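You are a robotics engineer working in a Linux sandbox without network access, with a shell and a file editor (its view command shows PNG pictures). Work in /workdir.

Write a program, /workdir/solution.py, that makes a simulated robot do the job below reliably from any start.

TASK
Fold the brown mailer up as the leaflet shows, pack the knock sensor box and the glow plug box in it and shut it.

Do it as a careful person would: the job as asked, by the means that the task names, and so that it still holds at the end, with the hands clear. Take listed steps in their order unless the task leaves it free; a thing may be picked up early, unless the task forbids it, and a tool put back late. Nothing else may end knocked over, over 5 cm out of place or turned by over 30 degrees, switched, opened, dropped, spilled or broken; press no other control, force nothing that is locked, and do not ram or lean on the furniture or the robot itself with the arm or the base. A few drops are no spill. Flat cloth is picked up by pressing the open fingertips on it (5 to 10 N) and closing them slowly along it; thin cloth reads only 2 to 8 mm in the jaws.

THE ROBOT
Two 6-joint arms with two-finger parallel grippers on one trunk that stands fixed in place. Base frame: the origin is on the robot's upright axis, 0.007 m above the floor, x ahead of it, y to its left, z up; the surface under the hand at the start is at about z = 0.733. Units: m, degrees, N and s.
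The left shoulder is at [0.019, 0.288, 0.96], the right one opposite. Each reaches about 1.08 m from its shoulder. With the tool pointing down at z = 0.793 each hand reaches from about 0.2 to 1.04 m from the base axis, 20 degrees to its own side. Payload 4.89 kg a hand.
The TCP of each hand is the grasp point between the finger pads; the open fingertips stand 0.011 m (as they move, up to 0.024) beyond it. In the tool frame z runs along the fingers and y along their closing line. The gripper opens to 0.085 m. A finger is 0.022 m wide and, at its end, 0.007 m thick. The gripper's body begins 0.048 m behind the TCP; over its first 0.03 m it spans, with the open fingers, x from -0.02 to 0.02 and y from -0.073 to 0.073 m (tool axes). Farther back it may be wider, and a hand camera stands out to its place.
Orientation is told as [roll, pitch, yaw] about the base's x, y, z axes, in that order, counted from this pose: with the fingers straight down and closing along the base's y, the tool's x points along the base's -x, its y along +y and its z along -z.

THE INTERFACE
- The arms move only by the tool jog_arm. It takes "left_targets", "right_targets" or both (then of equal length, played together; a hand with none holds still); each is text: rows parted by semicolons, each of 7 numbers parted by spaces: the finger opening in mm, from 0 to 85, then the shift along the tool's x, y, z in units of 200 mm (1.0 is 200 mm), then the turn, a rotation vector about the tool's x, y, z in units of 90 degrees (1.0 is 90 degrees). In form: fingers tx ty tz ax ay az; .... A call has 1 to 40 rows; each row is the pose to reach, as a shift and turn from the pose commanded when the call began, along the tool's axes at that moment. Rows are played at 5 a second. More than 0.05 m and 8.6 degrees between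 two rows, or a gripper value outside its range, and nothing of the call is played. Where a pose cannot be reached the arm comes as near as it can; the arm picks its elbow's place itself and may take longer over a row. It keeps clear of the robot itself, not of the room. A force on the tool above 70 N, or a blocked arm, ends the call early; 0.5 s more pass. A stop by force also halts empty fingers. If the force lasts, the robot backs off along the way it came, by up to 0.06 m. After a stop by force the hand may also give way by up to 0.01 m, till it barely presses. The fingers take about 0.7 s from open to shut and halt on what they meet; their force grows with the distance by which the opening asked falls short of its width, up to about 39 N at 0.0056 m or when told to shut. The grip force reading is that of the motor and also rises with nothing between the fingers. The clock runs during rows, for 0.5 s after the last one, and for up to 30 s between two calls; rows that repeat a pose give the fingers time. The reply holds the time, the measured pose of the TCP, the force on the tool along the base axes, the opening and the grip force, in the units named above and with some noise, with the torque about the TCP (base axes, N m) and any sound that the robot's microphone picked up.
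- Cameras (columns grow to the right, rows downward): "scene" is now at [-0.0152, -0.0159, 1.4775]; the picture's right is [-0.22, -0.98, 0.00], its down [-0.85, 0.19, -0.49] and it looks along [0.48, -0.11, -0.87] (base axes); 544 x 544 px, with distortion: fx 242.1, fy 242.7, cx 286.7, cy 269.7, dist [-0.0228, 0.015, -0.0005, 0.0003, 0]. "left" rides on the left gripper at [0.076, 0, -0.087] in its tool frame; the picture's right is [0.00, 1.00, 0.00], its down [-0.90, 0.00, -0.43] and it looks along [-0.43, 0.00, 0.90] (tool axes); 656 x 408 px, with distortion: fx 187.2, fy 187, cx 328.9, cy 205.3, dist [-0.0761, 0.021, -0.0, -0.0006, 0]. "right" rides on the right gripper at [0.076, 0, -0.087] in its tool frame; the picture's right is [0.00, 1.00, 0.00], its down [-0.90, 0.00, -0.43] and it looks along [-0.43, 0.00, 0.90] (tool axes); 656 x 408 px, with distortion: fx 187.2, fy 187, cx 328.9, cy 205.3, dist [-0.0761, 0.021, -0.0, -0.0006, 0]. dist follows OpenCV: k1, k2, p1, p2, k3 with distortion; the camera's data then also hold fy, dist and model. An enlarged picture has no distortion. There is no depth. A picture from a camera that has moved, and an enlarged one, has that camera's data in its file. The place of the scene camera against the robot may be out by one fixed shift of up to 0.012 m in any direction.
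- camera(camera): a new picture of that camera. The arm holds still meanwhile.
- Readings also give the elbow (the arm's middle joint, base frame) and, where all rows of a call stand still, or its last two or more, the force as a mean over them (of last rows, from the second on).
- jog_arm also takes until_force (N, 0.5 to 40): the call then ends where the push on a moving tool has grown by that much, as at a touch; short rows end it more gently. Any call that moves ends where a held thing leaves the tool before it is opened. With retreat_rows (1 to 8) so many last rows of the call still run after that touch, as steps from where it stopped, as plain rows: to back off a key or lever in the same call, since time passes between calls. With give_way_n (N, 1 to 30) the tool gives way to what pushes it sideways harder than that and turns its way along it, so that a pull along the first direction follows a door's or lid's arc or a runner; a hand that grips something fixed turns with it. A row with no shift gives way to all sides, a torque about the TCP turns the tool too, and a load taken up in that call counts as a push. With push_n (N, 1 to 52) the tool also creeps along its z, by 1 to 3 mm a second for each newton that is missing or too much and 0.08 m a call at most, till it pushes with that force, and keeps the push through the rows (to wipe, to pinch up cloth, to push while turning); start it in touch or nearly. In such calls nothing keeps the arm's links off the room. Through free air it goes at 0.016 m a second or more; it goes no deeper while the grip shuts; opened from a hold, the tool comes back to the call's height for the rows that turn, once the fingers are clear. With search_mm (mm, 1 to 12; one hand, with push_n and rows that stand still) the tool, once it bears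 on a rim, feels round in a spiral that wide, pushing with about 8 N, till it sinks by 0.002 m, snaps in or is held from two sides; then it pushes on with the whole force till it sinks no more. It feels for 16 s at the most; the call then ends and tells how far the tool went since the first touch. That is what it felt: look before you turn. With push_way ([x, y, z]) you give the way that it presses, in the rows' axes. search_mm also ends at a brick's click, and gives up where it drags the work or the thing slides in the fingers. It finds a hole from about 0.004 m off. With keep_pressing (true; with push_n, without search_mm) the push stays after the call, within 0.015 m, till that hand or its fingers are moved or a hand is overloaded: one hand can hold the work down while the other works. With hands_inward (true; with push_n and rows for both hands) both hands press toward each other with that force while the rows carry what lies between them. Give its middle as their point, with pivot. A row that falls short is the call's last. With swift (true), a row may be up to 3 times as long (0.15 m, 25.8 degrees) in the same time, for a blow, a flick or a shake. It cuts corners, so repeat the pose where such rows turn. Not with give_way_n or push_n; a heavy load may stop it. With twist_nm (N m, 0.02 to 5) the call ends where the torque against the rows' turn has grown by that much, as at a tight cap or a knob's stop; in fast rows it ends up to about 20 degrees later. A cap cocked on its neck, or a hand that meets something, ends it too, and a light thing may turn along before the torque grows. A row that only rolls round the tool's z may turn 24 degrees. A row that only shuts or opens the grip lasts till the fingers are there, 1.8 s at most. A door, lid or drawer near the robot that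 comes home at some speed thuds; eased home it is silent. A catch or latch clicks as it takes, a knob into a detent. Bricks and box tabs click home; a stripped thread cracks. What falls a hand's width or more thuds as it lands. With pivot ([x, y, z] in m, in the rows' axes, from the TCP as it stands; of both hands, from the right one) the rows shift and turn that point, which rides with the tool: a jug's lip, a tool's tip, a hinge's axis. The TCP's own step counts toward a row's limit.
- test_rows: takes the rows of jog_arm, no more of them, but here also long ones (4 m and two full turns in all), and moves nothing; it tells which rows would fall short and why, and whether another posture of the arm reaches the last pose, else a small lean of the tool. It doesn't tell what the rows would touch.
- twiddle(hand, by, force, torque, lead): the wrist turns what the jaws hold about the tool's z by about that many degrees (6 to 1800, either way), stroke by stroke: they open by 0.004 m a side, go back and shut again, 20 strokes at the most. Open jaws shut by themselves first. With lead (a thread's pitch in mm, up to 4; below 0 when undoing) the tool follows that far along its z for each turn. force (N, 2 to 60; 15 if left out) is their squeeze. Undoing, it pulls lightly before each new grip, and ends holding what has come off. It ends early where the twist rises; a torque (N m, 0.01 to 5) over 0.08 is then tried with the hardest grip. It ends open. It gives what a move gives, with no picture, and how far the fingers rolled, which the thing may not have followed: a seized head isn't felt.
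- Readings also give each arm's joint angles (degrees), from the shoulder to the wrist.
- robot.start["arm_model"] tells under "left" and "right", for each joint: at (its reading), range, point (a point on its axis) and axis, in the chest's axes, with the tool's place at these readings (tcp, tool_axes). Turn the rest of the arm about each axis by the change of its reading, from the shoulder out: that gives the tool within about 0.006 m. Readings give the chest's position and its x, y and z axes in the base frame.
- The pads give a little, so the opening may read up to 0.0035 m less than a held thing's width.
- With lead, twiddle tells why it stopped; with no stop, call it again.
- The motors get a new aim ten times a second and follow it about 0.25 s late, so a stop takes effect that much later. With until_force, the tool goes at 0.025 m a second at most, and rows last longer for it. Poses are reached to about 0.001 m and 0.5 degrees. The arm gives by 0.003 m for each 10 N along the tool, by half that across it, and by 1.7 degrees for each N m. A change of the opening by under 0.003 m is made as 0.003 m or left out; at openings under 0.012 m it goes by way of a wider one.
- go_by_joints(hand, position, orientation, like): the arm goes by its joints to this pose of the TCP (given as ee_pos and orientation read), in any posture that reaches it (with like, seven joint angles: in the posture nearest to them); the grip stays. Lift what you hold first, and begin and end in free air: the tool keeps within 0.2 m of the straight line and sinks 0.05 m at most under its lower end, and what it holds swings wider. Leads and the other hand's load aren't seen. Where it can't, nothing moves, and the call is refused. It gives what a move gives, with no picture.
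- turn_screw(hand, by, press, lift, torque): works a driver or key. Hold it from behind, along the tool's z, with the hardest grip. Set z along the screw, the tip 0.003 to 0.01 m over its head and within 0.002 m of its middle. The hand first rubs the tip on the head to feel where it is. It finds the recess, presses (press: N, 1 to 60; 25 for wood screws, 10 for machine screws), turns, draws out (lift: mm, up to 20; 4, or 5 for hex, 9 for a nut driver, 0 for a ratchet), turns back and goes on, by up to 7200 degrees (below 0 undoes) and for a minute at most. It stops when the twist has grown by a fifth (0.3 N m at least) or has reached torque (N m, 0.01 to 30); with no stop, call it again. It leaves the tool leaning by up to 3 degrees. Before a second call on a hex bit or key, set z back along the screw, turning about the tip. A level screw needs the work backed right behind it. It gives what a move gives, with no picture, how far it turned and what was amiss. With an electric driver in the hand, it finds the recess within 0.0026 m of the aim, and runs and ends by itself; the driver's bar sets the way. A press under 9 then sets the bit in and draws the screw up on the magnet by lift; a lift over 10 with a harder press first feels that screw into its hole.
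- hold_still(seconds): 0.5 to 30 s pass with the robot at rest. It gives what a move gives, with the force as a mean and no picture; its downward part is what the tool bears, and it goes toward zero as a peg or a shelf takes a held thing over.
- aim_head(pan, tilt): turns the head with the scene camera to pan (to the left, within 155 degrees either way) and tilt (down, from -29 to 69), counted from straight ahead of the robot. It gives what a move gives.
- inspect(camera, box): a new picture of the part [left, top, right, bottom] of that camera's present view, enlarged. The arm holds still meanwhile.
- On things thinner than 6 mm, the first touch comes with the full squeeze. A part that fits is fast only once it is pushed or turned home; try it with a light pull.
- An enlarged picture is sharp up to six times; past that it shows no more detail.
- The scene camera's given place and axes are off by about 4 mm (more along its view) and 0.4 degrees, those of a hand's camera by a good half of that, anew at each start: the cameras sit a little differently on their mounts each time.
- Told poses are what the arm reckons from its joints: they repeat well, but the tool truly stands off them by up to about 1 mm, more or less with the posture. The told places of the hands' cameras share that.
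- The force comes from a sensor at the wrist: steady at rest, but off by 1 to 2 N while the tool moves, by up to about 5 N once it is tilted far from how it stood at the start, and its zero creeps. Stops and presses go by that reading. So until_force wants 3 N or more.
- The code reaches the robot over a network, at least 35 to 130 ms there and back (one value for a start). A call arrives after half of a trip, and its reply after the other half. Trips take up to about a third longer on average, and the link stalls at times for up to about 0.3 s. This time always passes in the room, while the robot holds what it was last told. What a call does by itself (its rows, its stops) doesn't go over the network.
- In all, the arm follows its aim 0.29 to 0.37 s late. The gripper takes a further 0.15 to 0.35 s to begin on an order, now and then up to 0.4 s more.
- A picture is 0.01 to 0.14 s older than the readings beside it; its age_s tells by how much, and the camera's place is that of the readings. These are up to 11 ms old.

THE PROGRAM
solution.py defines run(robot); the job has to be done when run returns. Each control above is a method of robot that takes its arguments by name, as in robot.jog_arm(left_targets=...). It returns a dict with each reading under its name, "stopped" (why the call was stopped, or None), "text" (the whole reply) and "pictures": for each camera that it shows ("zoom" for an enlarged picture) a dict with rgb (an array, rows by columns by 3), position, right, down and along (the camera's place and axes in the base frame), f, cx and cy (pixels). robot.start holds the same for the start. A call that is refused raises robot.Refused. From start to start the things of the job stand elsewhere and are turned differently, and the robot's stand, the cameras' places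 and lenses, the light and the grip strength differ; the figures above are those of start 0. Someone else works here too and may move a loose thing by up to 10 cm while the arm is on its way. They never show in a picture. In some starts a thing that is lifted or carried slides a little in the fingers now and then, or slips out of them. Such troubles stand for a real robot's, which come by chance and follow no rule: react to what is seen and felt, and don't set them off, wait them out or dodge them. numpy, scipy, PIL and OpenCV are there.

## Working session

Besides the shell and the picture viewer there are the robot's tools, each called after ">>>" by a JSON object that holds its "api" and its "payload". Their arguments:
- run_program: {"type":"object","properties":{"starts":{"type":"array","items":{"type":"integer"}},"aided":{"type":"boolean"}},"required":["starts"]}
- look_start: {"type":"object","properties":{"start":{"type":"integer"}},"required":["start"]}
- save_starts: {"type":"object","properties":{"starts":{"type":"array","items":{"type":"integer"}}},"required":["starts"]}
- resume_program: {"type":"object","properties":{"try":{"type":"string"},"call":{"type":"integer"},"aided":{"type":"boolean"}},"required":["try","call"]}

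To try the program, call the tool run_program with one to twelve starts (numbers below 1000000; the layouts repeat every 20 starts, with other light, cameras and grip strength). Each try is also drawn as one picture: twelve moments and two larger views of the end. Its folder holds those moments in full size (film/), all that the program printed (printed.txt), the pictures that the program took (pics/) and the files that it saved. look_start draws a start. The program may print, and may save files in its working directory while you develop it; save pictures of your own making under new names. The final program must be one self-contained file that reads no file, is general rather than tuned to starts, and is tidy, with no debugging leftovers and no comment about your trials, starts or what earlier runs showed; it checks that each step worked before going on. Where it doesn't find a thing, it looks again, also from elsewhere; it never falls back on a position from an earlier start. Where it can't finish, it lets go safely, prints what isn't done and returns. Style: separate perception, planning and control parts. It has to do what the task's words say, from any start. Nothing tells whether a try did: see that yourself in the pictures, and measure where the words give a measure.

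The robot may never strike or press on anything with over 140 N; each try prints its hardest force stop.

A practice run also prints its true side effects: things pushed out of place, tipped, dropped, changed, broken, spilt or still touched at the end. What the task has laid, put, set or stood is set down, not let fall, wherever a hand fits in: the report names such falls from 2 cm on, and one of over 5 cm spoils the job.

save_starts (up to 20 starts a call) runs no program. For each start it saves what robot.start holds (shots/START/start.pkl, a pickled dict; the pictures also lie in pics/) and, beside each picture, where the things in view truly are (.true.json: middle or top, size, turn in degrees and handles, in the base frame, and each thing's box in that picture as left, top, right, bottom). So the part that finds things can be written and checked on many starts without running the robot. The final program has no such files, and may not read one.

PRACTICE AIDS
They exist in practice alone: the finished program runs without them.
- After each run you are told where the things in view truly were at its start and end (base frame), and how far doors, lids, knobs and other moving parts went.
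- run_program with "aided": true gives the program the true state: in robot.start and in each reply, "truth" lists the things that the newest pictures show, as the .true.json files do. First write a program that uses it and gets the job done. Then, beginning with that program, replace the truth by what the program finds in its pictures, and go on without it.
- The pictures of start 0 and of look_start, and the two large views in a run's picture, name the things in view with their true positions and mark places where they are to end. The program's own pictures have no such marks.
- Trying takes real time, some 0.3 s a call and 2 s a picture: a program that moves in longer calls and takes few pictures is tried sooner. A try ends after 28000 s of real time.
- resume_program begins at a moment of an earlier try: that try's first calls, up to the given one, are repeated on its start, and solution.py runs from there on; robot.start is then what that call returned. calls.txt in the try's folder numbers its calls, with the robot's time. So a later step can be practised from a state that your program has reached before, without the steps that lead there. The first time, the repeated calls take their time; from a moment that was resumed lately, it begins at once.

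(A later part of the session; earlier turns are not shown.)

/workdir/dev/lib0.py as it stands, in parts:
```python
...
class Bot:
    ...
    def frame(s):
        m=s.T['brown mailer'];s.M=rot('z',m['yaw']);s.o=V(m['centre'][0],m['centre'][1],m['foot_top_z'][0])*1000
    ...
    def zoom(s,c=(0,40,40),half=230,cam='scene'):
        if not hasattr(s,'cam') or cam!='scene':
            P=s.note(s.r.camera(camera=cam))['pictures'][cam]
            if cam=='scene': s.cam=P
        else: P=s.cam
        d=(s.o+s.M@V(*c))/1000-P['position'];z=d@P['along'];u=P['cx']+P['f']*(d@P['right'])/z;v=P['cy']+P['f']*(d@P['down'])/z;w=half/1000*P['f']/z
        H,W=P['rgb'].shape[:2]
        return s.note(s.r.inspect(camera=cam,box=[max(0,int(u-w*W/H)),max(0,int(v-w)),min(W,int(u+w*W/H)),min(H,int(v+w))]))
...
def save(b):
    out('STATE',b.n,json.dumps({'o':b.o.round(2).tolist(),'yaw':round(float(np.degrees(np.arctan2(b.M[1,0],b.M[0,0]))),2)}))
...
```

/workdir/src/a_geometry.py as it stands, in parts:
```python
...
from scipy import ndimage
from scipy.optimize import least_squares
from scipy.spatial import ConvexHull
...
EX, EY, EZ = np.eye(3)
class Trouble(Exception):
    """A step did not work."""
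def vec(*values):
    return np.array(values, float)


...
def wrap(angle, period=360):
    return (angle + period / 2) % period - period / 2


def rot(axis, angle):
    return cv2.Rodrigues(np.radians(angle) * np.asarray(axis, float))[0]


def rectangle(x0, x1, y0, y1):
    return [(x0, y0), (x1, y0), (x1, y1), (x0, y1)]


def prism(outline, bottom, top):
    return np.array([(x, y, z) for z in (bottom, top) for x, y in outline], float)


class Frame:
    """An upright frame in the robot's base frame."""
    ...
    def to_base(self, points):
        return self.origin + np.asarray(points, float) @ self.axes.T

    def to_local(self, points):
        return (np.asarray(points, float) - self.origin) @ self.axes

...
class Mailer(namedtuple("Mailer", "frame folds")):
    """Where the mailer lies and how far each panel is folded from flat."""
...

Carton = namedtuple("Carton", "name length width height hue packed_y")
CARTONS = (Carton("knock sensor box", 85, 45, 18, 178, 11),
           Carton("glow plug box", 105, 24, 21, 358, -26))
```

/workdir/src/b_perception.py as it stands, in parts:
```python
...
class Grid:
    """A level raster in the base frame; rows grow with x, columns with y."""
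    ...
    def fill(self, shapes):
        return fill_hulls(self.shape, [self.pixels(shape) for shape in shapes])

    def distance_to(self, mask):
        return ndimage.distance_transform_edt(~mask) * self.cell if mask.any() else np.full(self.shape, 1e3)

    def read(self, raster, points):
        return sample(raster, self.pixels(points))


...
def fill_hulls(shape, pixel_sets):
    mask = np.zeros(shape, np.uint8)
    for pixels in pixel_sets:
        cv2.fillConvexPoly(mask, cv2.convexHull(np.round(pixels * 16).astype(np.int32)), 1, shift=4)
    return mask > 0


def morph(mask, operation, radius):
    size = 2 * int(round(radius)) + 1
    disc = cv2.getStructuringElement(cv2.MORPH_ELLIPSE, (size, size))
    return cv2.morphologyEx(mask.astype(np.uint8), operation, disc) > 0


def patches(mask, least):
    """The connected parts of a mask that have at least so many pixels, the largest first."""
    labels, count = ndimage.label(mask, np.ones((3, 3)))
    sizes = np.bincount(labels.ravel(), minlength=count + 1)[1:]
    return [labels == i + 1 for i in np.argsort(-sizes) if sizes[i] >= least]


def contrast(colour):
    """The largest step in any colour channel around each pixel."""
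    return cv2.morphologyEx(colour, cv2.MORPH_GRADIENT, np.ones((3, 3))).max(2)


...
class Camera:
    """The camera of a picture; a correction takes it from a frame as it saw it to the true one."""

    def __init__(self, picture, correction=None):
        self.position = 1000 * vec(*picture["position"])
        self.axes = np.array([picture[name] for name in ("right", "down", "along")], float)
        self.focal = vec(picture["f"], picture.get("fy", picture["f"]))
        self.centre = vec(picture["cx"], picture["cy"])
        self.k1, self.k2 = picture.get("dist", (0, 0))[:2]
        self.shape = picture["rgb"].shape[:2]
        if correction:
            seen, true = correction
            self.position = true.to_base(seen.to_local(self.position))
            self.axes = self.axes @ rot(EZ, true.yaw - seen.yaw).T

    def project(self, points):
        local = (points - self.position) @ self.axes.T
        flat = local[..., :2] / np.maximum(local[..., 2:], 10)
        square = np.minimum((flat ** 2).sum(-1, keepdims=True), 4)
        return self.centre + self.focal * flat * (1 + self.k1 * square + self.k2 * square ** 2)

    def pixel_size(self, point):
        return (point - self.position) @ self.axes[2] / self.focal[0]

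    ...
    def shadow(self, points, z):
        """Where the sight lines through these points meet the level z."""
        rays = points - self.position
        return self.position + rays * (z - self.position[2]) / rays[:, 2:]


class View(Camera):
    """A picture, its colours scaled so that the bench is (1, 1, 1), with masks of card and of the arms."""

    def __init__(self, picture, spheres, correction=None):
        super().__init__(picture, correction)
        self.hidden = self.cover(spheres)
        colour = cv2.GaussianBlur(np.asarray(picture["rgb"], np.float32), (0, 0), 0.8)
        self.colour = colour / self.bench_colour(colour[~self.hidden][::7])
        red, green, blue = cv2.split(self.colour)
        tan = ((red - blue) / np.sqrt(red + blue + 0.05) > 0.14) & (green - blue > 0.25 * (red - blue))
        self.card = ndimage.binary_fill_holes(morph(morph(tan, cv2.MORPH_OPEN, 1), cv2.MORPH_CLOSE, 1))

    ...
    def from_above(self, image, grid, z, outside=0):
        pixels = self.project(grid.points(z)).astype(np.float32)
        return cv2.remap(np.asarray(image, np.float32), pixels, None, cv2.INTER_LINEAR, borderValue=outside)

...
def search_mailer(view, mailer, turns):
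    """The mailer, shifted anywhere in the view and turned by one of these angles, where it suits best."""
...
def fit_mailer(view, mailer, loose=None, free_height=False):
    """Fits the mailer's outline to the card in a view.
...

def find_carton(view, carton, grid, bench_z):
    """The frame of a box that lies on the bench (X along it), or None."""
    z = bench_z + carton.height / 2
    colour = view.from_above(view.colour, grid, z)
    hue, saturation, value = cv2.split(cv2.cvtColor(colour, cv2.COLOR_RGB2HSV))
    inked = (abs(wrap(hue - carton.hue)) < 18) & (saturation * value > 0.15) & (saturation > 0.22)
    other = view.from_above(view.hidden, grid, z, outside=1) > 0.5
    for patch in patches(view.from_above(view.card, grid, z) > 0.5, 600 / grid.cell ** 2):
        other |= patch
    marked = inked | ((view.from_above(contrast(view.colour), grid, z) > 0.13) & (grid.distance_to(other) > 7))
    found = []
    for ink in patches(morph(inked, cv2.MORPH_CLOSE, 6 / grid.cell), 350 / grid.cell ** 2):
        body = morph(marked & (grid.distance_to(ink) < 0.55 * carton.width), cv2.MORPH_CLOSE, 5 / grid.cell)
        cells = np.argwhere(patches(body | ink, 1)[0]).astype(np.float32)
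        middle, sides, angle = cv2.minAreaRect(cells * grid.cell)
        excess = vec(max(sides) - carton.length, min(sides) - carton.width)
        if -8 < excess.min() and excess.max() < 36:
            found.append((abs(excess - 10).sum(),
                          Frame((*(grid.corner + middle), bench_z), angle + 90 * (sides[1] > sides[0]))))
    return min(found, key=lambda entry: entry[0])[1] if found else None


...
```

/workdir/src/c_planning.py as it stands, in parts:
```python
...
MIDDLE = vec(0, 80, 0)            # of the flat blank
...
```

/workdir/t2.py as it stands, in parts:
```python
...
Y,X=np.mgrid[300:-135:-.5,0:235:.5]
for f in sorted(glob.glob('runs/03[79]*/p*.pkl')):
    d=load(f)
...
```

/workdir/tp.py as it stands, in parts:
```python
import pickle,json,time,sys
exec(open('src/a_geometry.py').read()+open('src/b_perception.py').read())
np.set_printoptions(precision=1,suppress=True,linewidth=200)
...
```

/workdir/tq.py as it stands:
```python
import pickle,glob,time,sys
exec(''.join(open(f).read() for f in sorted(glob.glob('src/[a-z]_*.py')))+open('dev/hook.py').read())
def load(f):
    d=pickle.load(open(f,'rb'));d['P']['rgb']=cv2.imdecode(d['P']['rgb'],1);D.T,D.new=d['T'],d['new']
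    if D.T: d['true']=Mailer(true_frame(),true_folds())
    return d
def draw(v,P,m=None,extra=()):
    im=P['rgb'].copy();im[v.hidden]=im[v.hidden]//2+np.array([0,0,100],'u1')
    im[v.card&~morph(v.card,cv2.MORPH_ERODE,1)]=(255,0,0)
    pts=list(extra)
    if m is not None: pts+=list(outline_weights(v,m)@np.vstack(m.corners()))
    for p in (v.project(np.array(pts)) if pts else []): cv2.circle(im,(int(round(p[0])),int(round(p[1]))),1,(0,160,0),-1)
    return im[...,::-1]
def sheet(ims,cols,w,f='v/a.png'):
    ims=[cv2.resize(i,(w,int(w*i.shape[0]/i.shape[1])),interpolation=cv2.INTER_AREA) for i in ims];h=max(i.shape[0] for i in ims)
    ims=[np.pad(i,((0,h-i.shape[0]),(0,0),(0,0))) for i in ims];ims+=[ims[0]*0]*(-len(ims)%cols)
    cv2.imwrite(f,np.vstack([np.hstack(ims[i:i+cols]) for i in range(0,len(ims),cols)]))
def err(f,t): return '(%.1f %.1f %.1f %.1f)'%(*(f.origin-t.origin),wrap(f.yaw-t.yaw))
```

View /workdir/v/a.png

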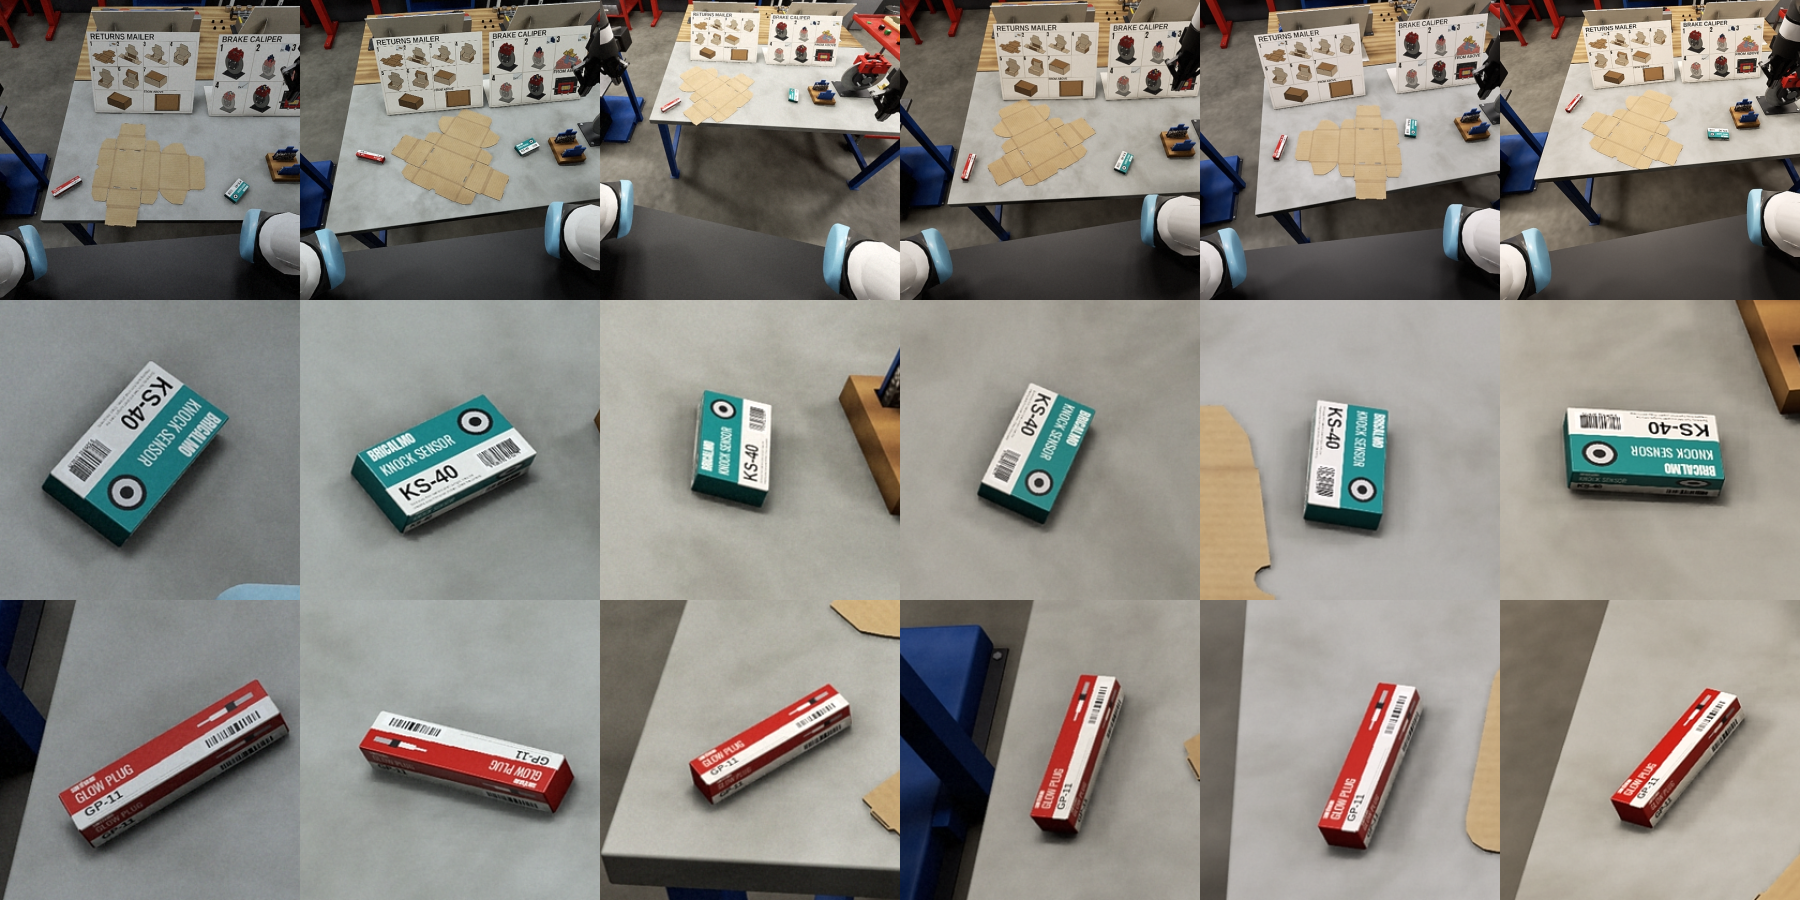

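```bash
cd /workdir && python3 - <<'E'
s=open('src/b_perception.py').read()
i=s.index('def find_carton');s=s[:i]+'''def ink_mask(view, carton, near):
    """The pixels that have a box's colour, with its lettering filled in."""
    hue, saturation, value = cv2.split(cv2.cvtColor(view.colour, cv2.COLOR_RGB2HSV))
    ink = (abs(wrap(hue - carton.hue)) < 18) & (saturation > 0.33) & (saturation * value > 0.08)
    return ndimage.binary_fill_holes(morph(ink, cv2.MORPH_CLOSE, 2.5 / view.pixel_size(near)))


def ink_pattern(view, carton, frame):
    """Where a box would show its colour: on a band of its top, high on its sides and on its ends."""
    x, y, z = carton.length / 2, carton.width / 2, carton.height
    faces = [prism(rectangle(-x, x, -0.1 * y, y), z, z)]
    eye = frame.to_local(view.position)
    for s in (-1, 1):
        if s * eye[0] > x:
            faces.append(prism([(s * x, -y), (s * x, y)], 0, z))
        if s * eye[1] > y:
            faces.append(prism([(-x, s * y), (x, s * y)], 0.45 * z, z))
    return fill_hulls(view.shape, [view.project(frame.to_base(face)) for face in faces])


def fit_carton(view, carton, patch, near):
    """The frame (X along the box) whose pattern best covers a patch of ink, and their overlap."""
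    def placed(change):
        return Frame(near + (*change[:2], 0), change[2])

    def misfit(change):
        pattern = ink_pattern(view, carton, placed(change))
        return -np.count_nonzero(pattern & patch) / np.count_nonzero(pattern | patch)

    turn = min(range(0, 180, 10), key=lambda yaw: misfit((0, 0, yaw)) + misfit((0, 0, yaw + 180)))
    fits = [minimize(misfit, start, method="Nelder-Mead", options={
        "initial_simplex": start + 6 * np.eye(4, 3), "xatol": 0.2, "fatol": 0.003})
        for start in (vec(0, 0, turn), vec(0, 0, turn + 180))]
    best = min(fits, key=lambda fit: fit.fun)
    return placed(best.x), -best.fun


def find_cartons(view, carton, z):
    """Frames and overlaps of all that may be this box lying at the level z, the likeliest first."""
    found = []
    for patch in patches(ink_mask(view, carton, view.ground(vec(*view.shape[::-1]) / 2, z)), 40):
        near = view.ground(np.argwhere(patch).mean(0)[::-1], z + 0.8 * carton.height) - 0.8 * carton.height * EZ
        area = patch.sum() * view.pixel_size(near) ** 2 / (carton.length * carton.width)
        if 0.2 < area < 1.5 and 150 < near[0] < 1050 and abs(near[1]) < 650:
            found.append(fit_carton(view, carton, patch, near))
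    return sorted(found, key=lambda entry: -entry[1])


class Bench:
    """How far each place is from the bench's edge (inside) and from other things on it (room)."""

    def __init__(self, view, mailer, cartons):
        z = mailer.frame.origin[2]
        grid = self.grid = Grid((620, 0), (460, 600), 3)
        colour = view.from_above(view.colour, grid, z)
        even = view.from_above(contrast(cv2.blur(view.colour, (3, 3))), grid, z) < 0.07
        bare = morph(even & (colour.min(2) > 0.68) & (np.ptp(colour, axis=2) < 0.1), cv2.MORPH_OPEN, 2)
        own = [carton.corners(frame) for carton, frame in cartons.items()] + mailer.corners()
        from_own = grid.distance_to(grid.fill([view.shadow(corners, z) for corners in own]))
        top = [patch for patch in patches(bare, 150) if np.count_nonzero(patch & (from_own < 18)) > 40]
        if not top:
            raise Trouble("the bench top is not in view")
        top = np.any(top, axis=0)
        self.inside = grid.distance_to(~fill_hulls(grid.shape, [np.argwhere(top)[:, ::-1]])) + 3
        taken = morph(~top & (from_own > 16) & (self.inside > 12), cv2.MORPH_OPEN, 5)
        self.room = grid.distance_to(taken) + 4 * ~taken
'''
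s=s.replace('''    """The camera of a picture; a correction takes it from a frame as it saw it to the true one."""

    def __init__(self, picture, correction=None):
        self.position = 1000 * vec(*picture["position"])
''','''    """The camera of a picture, standing off its given place by offset."""

    def __init__(self, picture, offset=0):
        self.position = 1000 * vec(*picture["position"]) + offset
''')
s=s.replace('''        if correction:
            seen, true = correction
            self.position = true.to_base(seen.to_local(self.position))
            self.axes = self.axes @ rot(EZ, true.yaw - seen.yaw).T
''','')
s=s.replace('spheres, correction=None):\n        super().__init__(picture, correction)','spheres, offset=0):\n        super().__init__(picture, offset)')
s=s.replace('''rays[:, 2:]
''','''rays[..., 2:]

    def ground(self, pixel, z):
        return self.shadow(self.position + vec(*(pixel - self.centre) / self.focal, 1) @ self.axes, z)
''')
open('src/b_perception.py','w').write(s)
s=open('src/a_geometry.py').read()
s=s.replace('import least_squares','import least_squares, minimize')
s=s.replace('''Carton = namedtuple("Carton", "name length width height hue packed_y")
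''','''class Carton(namedtuple("Carton", "name length width height hue packed_y")):
    """A box to be packed."""

    def corners(self, frame):
        x, y = self.length / 2, self.width / 2
        return frame.to_base(prism(rectangle(-x, x, -y, y), 0, self.height))


''')
open('src/a_geometry.py','w').write(s)
E
cat > t3.py <<'E'
from tq import *
ims=[]
for r in sorted(glob.glob('runs/03[79]*')):
    fs=sorted(glob.glob(r+'/p*.pkl'));d=[load(f) for f in fs[:4]];T=d[1]['true'];txt=r[-7:];t0=time.time()
    m=search_mailer(View(d[0]['P'],d[0]['sph']),Mailer(Frame((550,0,730),-90),{}),range(-180,180,4));txt+=' %.1fs'%(time.time()-t0)
    m,q=fit_mailer(View(d[1]['P'],d[1]['sph']),m,free_height=True);off=T.frame.to_base(MIDDLE)-m.frame.to_base(MIDDLE);txt+=' q%.2f'%q
    v=[View(x['P'],x['sph'],off) for x in d];cs={};z=T.frame.origin[2]
    for c,w in zip(CARTONS,v[2:]):
        t0=time.time();t=d[3]['T'][c.name];a=find_cartons(v[0],c,z);b=find_cartons(w,c,z);f=cs[c]=b[0][0]
        txt+=' | %s %s -> %.2f %s %.1f %.1fs'%([round(q,2) for _,q in a[:3]],a[0][0].to_local(1e3*vec(*t['centre']))[:2],b[0][1],f.to_local(1e3*vec(*t['centre']))[:2],wrap(f.yaw-t['yaw'],180),time.time()-t0)
    print(txt.replace('np.float64',''))
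    B=Bench(v[0],T,cs);im=np.clip(v[0].from_above(v[0].colour,B.grid,z)*170,0,255).astype('u1');im[B.room==0,0]=255;im[(B.inside>3)&(B.inside<8)]=(0,255,0);ims.append(im[::-1,::-1,::-1])
sheet(ims,3,480)
E
python3 t3.py
```

```text
start34 0.3s q0.98 | [(0.76)] [3.  2.1] -> 0.94 [4.2 1.4] 0.3 0.1s | [(0.54), (0.41), (0.31)] [-1.3 11.2] -> 0.61 [-1.1 10.9] -1.8 0.1s
start22 0.3s q0.97 | [(0.64)] [1.4 0.4] -> 0.83 [0.9 1.1] 0.2 0.1s | [(0.85), (0.43), (0.36)] [-2.1 -0.4] -> 0.95 [-1.5 -0.9] 0.7 0.1s
start27 0.3s q0.98 | [(0.44)] [0.3 0.2] -> 0.89 [-0.4  2.1] 0.3 0.1s | [(0.71)] [ 934.2 -137.1] -> 0.86 [0.2 0.6] 1.5 0.1s
start28 0.3s q0.99 | [(0.65)] [-0.7  0.9] -> 0.91 [2.1 0.1] 0.7 0.1s | [(0.58), (0.41), (0.33)] [1.7 0.3] -> 0.86 [-0.6  0.9] 1.0 0.1s
start32 0.3s q0.97 | [(0.6)] [-2.  20.3] -> 0.88 [0.6 0.1] -0.1 0.1s | [(0.52), (0.43), (0.3)] [-1.9 -1.3] -> 0.87 [-1.4  0.5] 0.1 0.1s
start36 0.3s q0.99 | [(0.65)] [-0.4  0.1] -> 0.94 [ 0.2 -0.6] -0.7 0.1s | [(0.42), (0.33), (0.24)] [-625.6 -521.4] -> 0.87 [ 0.2 -0.7] 1.0 0.1s
```

View /workdir/v/a.png

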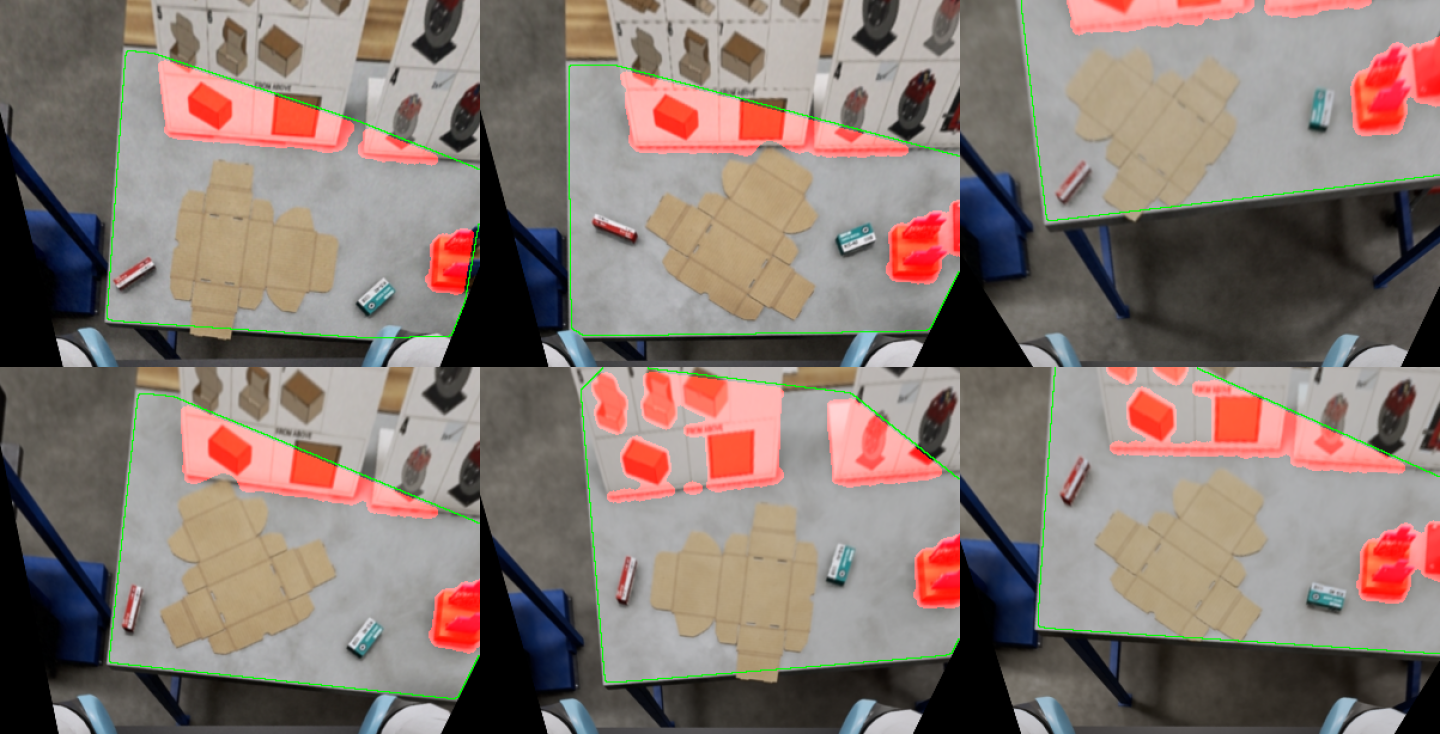

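```bash
cd /workdir && python3 - <<'E'
s=open('src/b_perception.py').read()
i=s.index('def ink_mask');j=s.index('def ink_pattern')
s=s[:i]+'''def ink_patches(view, carton, z):
    """The patches of a box's colour and about its size, each with the place at the level z below it."""
    hue, saturation, value = cv2.split(cv2.cvtColor(view.colour, cv2.COLOR_RGB2HSV))
    ink = (abs(wrap(hue - carton.hue)) < 18) & (saturation > 0.3) & (saturation * value > 0.08)
    pixel_size = view.pixel_size(view.ground(vec(*view.shape[::-1]) / 2, z))
    for patch in patches(morph(ink, cv2.MORPH_CLOSE, 1 + 1.5 / pixel_size), 15):
        near = view.ground(np.argwhere(patch).mean(0)[::-1], z + 0.8 * carton.height) - 0.8 * carton.height * EZ
        area = patch.sum() * view.pixel_size(near) ** 2 / (carton.length * carton.width)
        if 0.08 < area < 1.6 and 150 < near[0] < 1050 and abs(near[1]) < 650:
            yield patch, near


'''+s[j:]
i=s.index('def find_cartons');j=s.index('class Bench')
s=s[:i]+s[j:]
s=s.replace('''        taken = morph(~top & (from_own > 16) & (self.inside > 12), cv2.MORPH_OPEN, 5)
        self.room = grid.distance_to(taken) + 4 * ~taken
''','''        things = patches(morph(~top & (from_own > 16) & (self.inside > 24), cv2.MORPH_OPEN, 1), 80)
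        taken = np.logical_or.accumulate(np.any([np.zeros(grid.shape, bool), *things], axis=0), axis=0)
        self.room = grid.distance_to(taken) + 6 * ~taken
''')
open('src/b_perception.py','w').write(s)
s=open('t3.py').read()
s=s.replace("a=find_cartons(v[0],c,z);b=find_cartons(w,c,z);","a=sorted((n for _,n in ink_patches(v[0],c,z)),key=lambda n:np.linalg.norm(n-T.frame.origin));b=sorted((fit_carton(w,c,*p) for p in ink_patches(w,c,z)),key=lambda e:-e[1]);")
s=s.replace("[round(q,2) for _,q in a[:3]],a[0][0].to_local(1e3*vec(*t['centre']))[:2]","len(a),(a[0]-1e3*vec(*t['centre']))[:2]").replace("3,480","6,260")
open('t3.py','w').write(s)
E
python3 t3.py
cat > t4.py <<'E'
from tq import *
import json
# later states, from the early runs of start 9
s=pickle.load(open('shots/9/start.pkl','rb'))
ims=[]
for f in ['028_start9/pics/056','033_start9/pics/181','033_start9/pics/194']+[x[5:-9] for x in sorted(glob.glob('runs/034*/pics/*zoom.png'))[-2:]+sorted(glob.glob('runs/036*/pics/*zoom.png'))[-1:]]:
    P=json.load(open(f'runs/{f}_zoom.json'));P['rgb']=cv2.imread(f'runs/{f}_zoom.png')[...,::-1].copy();v=View(P,np.array([[0,0,0,1.]]));ims.append(draw(v,P))
sheet(ims,3,500,'v/b.png')
E
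python3 t4.py
```

```text
start34 0.3s q0.98 | 1 [-6.3 -3.9] -> 0.80 [3.8 1.5] 0.3 0.0s | 4 [3.6 6.6] -> 0.62 [-0.7 11.6] 1.0 0.1s
start22 0.3s q0.97 | 1 [5.3 9.2] -> 0.78 [0.7 1.2] 0.2 0.0s | 5 [-7.8 -1.2] -> 0.95 [-1.2 -1. ] 0.8 0.0s
start27 0.3s q0.98 | 1 [-6.3  9.1] -> 0.76 [-0.3  2.4] -0.3 0.0s | 2 [9.2 5.2] -> 0.88 [0.2 0.5] 1.5 0.0s
start28 0.3s q0.99 | 1 [-9.3 -3.5] -> 0.76 [2.2 0.2] 0.5 0.0s | 3 [-9.1  5.6] -> 0.87 [0.3 1. ] 1.1 0.0s
start32 0.3s q0.97 | 1 [-10.4  -6. ] -> 0.76 [-0. -0.] -0.3 0.0s | 3 [-9.3  7.4] -> 0.88 [0.  0.5] -0.0 0.0s
start36 0.3s q0.99 | 1 [-9.8  4.3] -> 0.82 [ 0.2 -0.5] -0.6 0.0s | 4 [-13.    7.9] -> 0.89 [-0.3 -0.5] 0.7 0.0s
```

View /workdir/v/a.png

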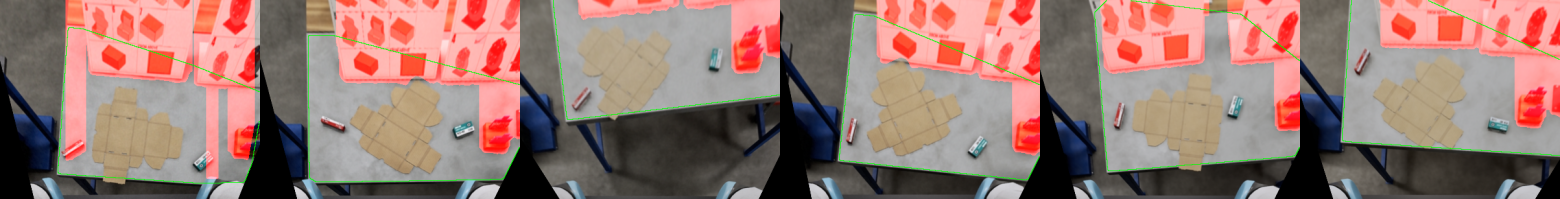

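View /workdir/v/b.png

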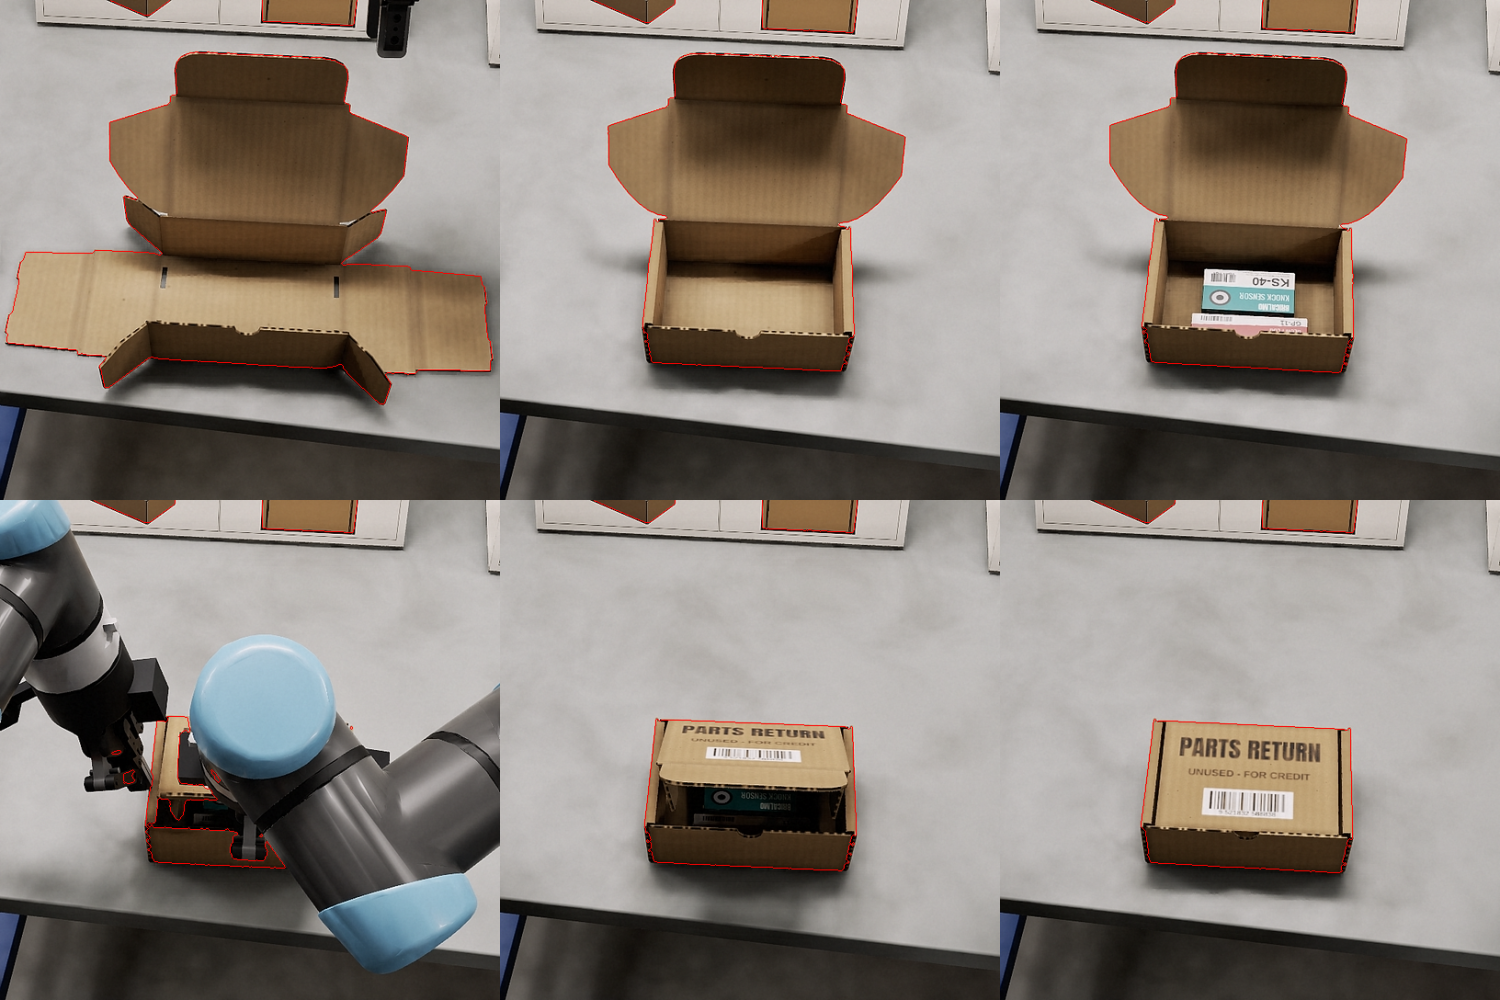

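```bash
cd /workdir && python3 - <<'E'
import json,glob
for n in range(20):
    T={}
    for f in glob.glob(f'shots/{n}/pics/*.true.json'):
        t=json.load(open(f));t=t if isinstance(t,list) else t['things']
        for x in t: T[x['name']]=x
    print(n,[(k[:22],v['centre'],v.get('size')) for k,v in T.items() if k.startswith(('lift table pump','brake','hub','disc')) or k=='lift table'])
E
ls runs/039_start28/ | tr '\n' ' '; python3 -c "
from PIL import Image
a=Image.open('runs/039_start28/film.png');print(a.size);w,h=a.size
b=Image.open('shots/13/pics/000_left.png');c=Image.open('shots/3/pics/000_right.png')
M=Image.new('RGB',(1312,408));M.paste(b,(0,0));M.paste(c,(656,0));M.save('v/a.png')"
```

```text
0 []
1 [('lift table pump lever', [0.633, 0.655, 1.011], None)]
2 []
3 []
4 []
5 [('lift table pump lever', [0.557, 0.639, 1.016], None)]
6 []
7 []
8 []
9 []
10 []
11 []
12 []
13 []
14 [('lift table pump lever', [0.579, 0.609, 1.025], None)]
15 [('lift table pump lever', [0.509, 0.711, 1.02], None)]
16 [('lift table pump lever', [0.721, 0.684, 1.014], None)]
17 []
18 []
19 [('lift table pump lever', [0.552, 0.592, 1.024], None)]
calls.txt film film.png log.txt p002.pkl p003.pkl p004.pkl p005.pkl p007.pkl p008.pkl p011.pkl p012.pkl p026.pkl p031.pkl p040.pkl pics printed.txt solution.py (1280, 1000)
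```

View /workdir/v/a.png

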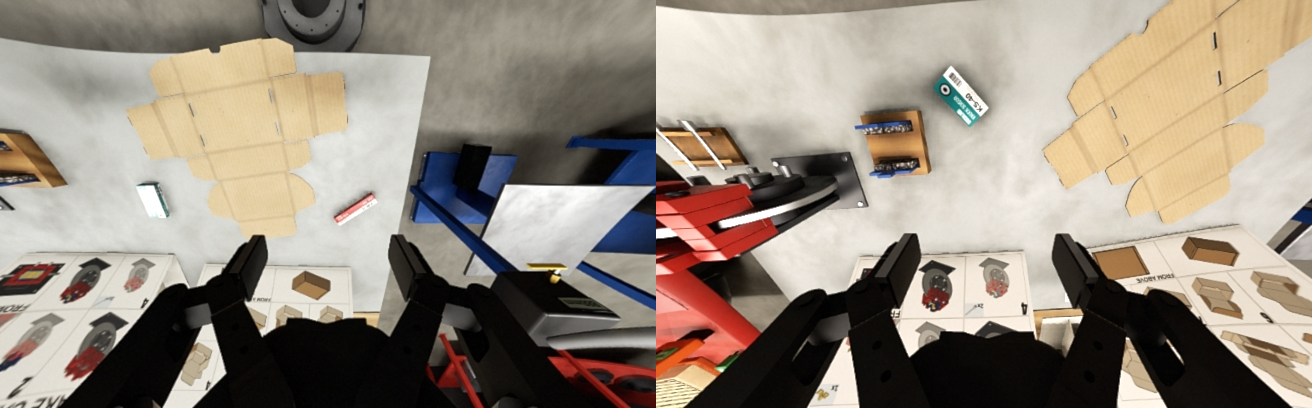

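```bash
cd /workdir && python3 -c "
from PIL import Image
M=Image.new('RGB',(1600,480))
for i,(f,b) in enumerate([('13/pics/000_scene',(40,100,190,280)),('13/pics/000_left',(420,170,570,350)),('3/pics/000_scene',(394,110,544,290)),('3/pics/000_right',(20,110,220,350))]):
    M.paste(Image.open('shots/'+f+'.png').crop(b).resize((400,480),Image.LANCZOS).point(lambda v:255*(v/255)**.6),(400*i,0))
M.save('v/a.png')"
```

```text
(no output)
```

View /workdir/v/a.png

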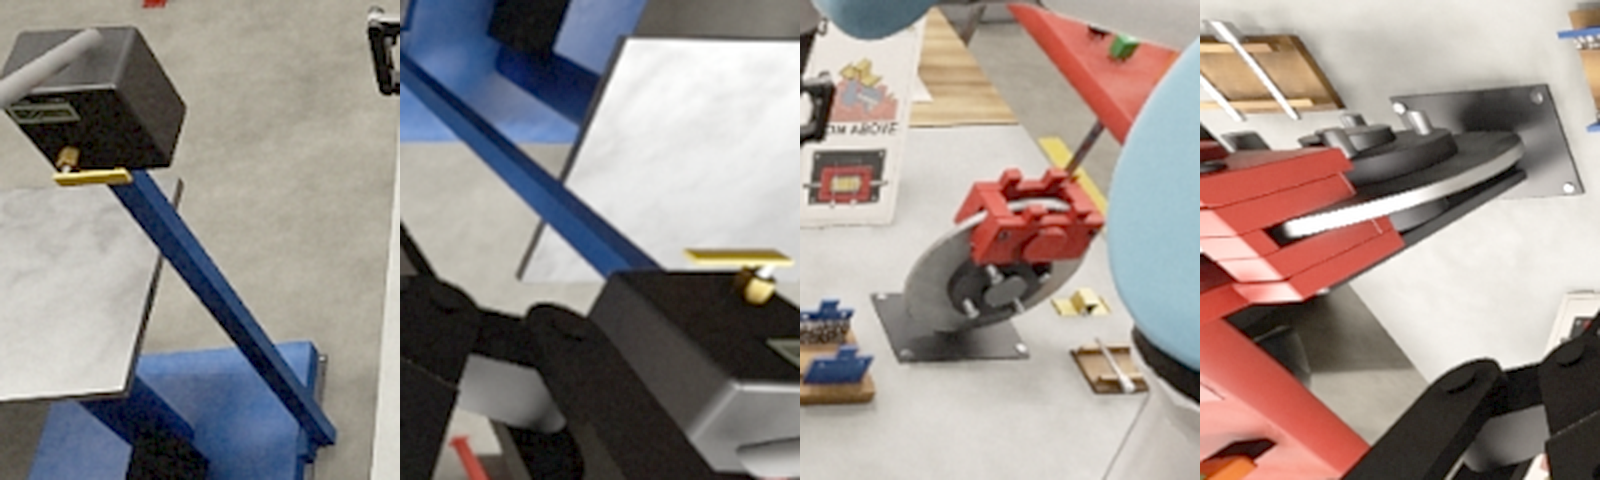

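```bash
cd /workdir && python3 - <<'E'
import pickle,numpy as np,cv2
def ray(P,u):
    K=np.array([[P['f'],0,P['cx']],[0,P['fy'],P['cy']],[0,0,1]]);x,y=cv2.undistortPoints(np.array([[u]],float),K,np.array(P['dist']))[0,0]
    d=x*P['right']+y*P['down']+P['along'];return P['position'],d/np.linalg.norm(d)
def tri(n,h,a,b):
    S=pickle.load(open(f'shots/{n}/start.pkl','rb'))['pictures'];R=[ray(S['scene'],a),ray(S[h],b)]
    A=sum(np.eye(3)-np.outer(d,d) for p,d in R);return np.linalg.solve(A,sum((np.eye(3)-np.outer(d,d))@p for p,d in R)).round(3)
print(tri(13,'left',(89.9,133),(544.9,314.4)),tri(13,'left',(104.5,162.3),(498.8,272)),tri(13,'left',(86.5,246.3),(503.3,184.3)),tri(3,'right',(466.4,208.3),(90,185)),tri(3,'right',(394+100*.375,110+360*.375),(20+347*.5,110+85*.5)))
E
```

```text
[0.805 0.48  0.919] [0.834 0.515 0.788] [0.688 0.705 0.518] [ 0.643 -0.518  0.889] [ 0.626 -0.47   0.747]
```

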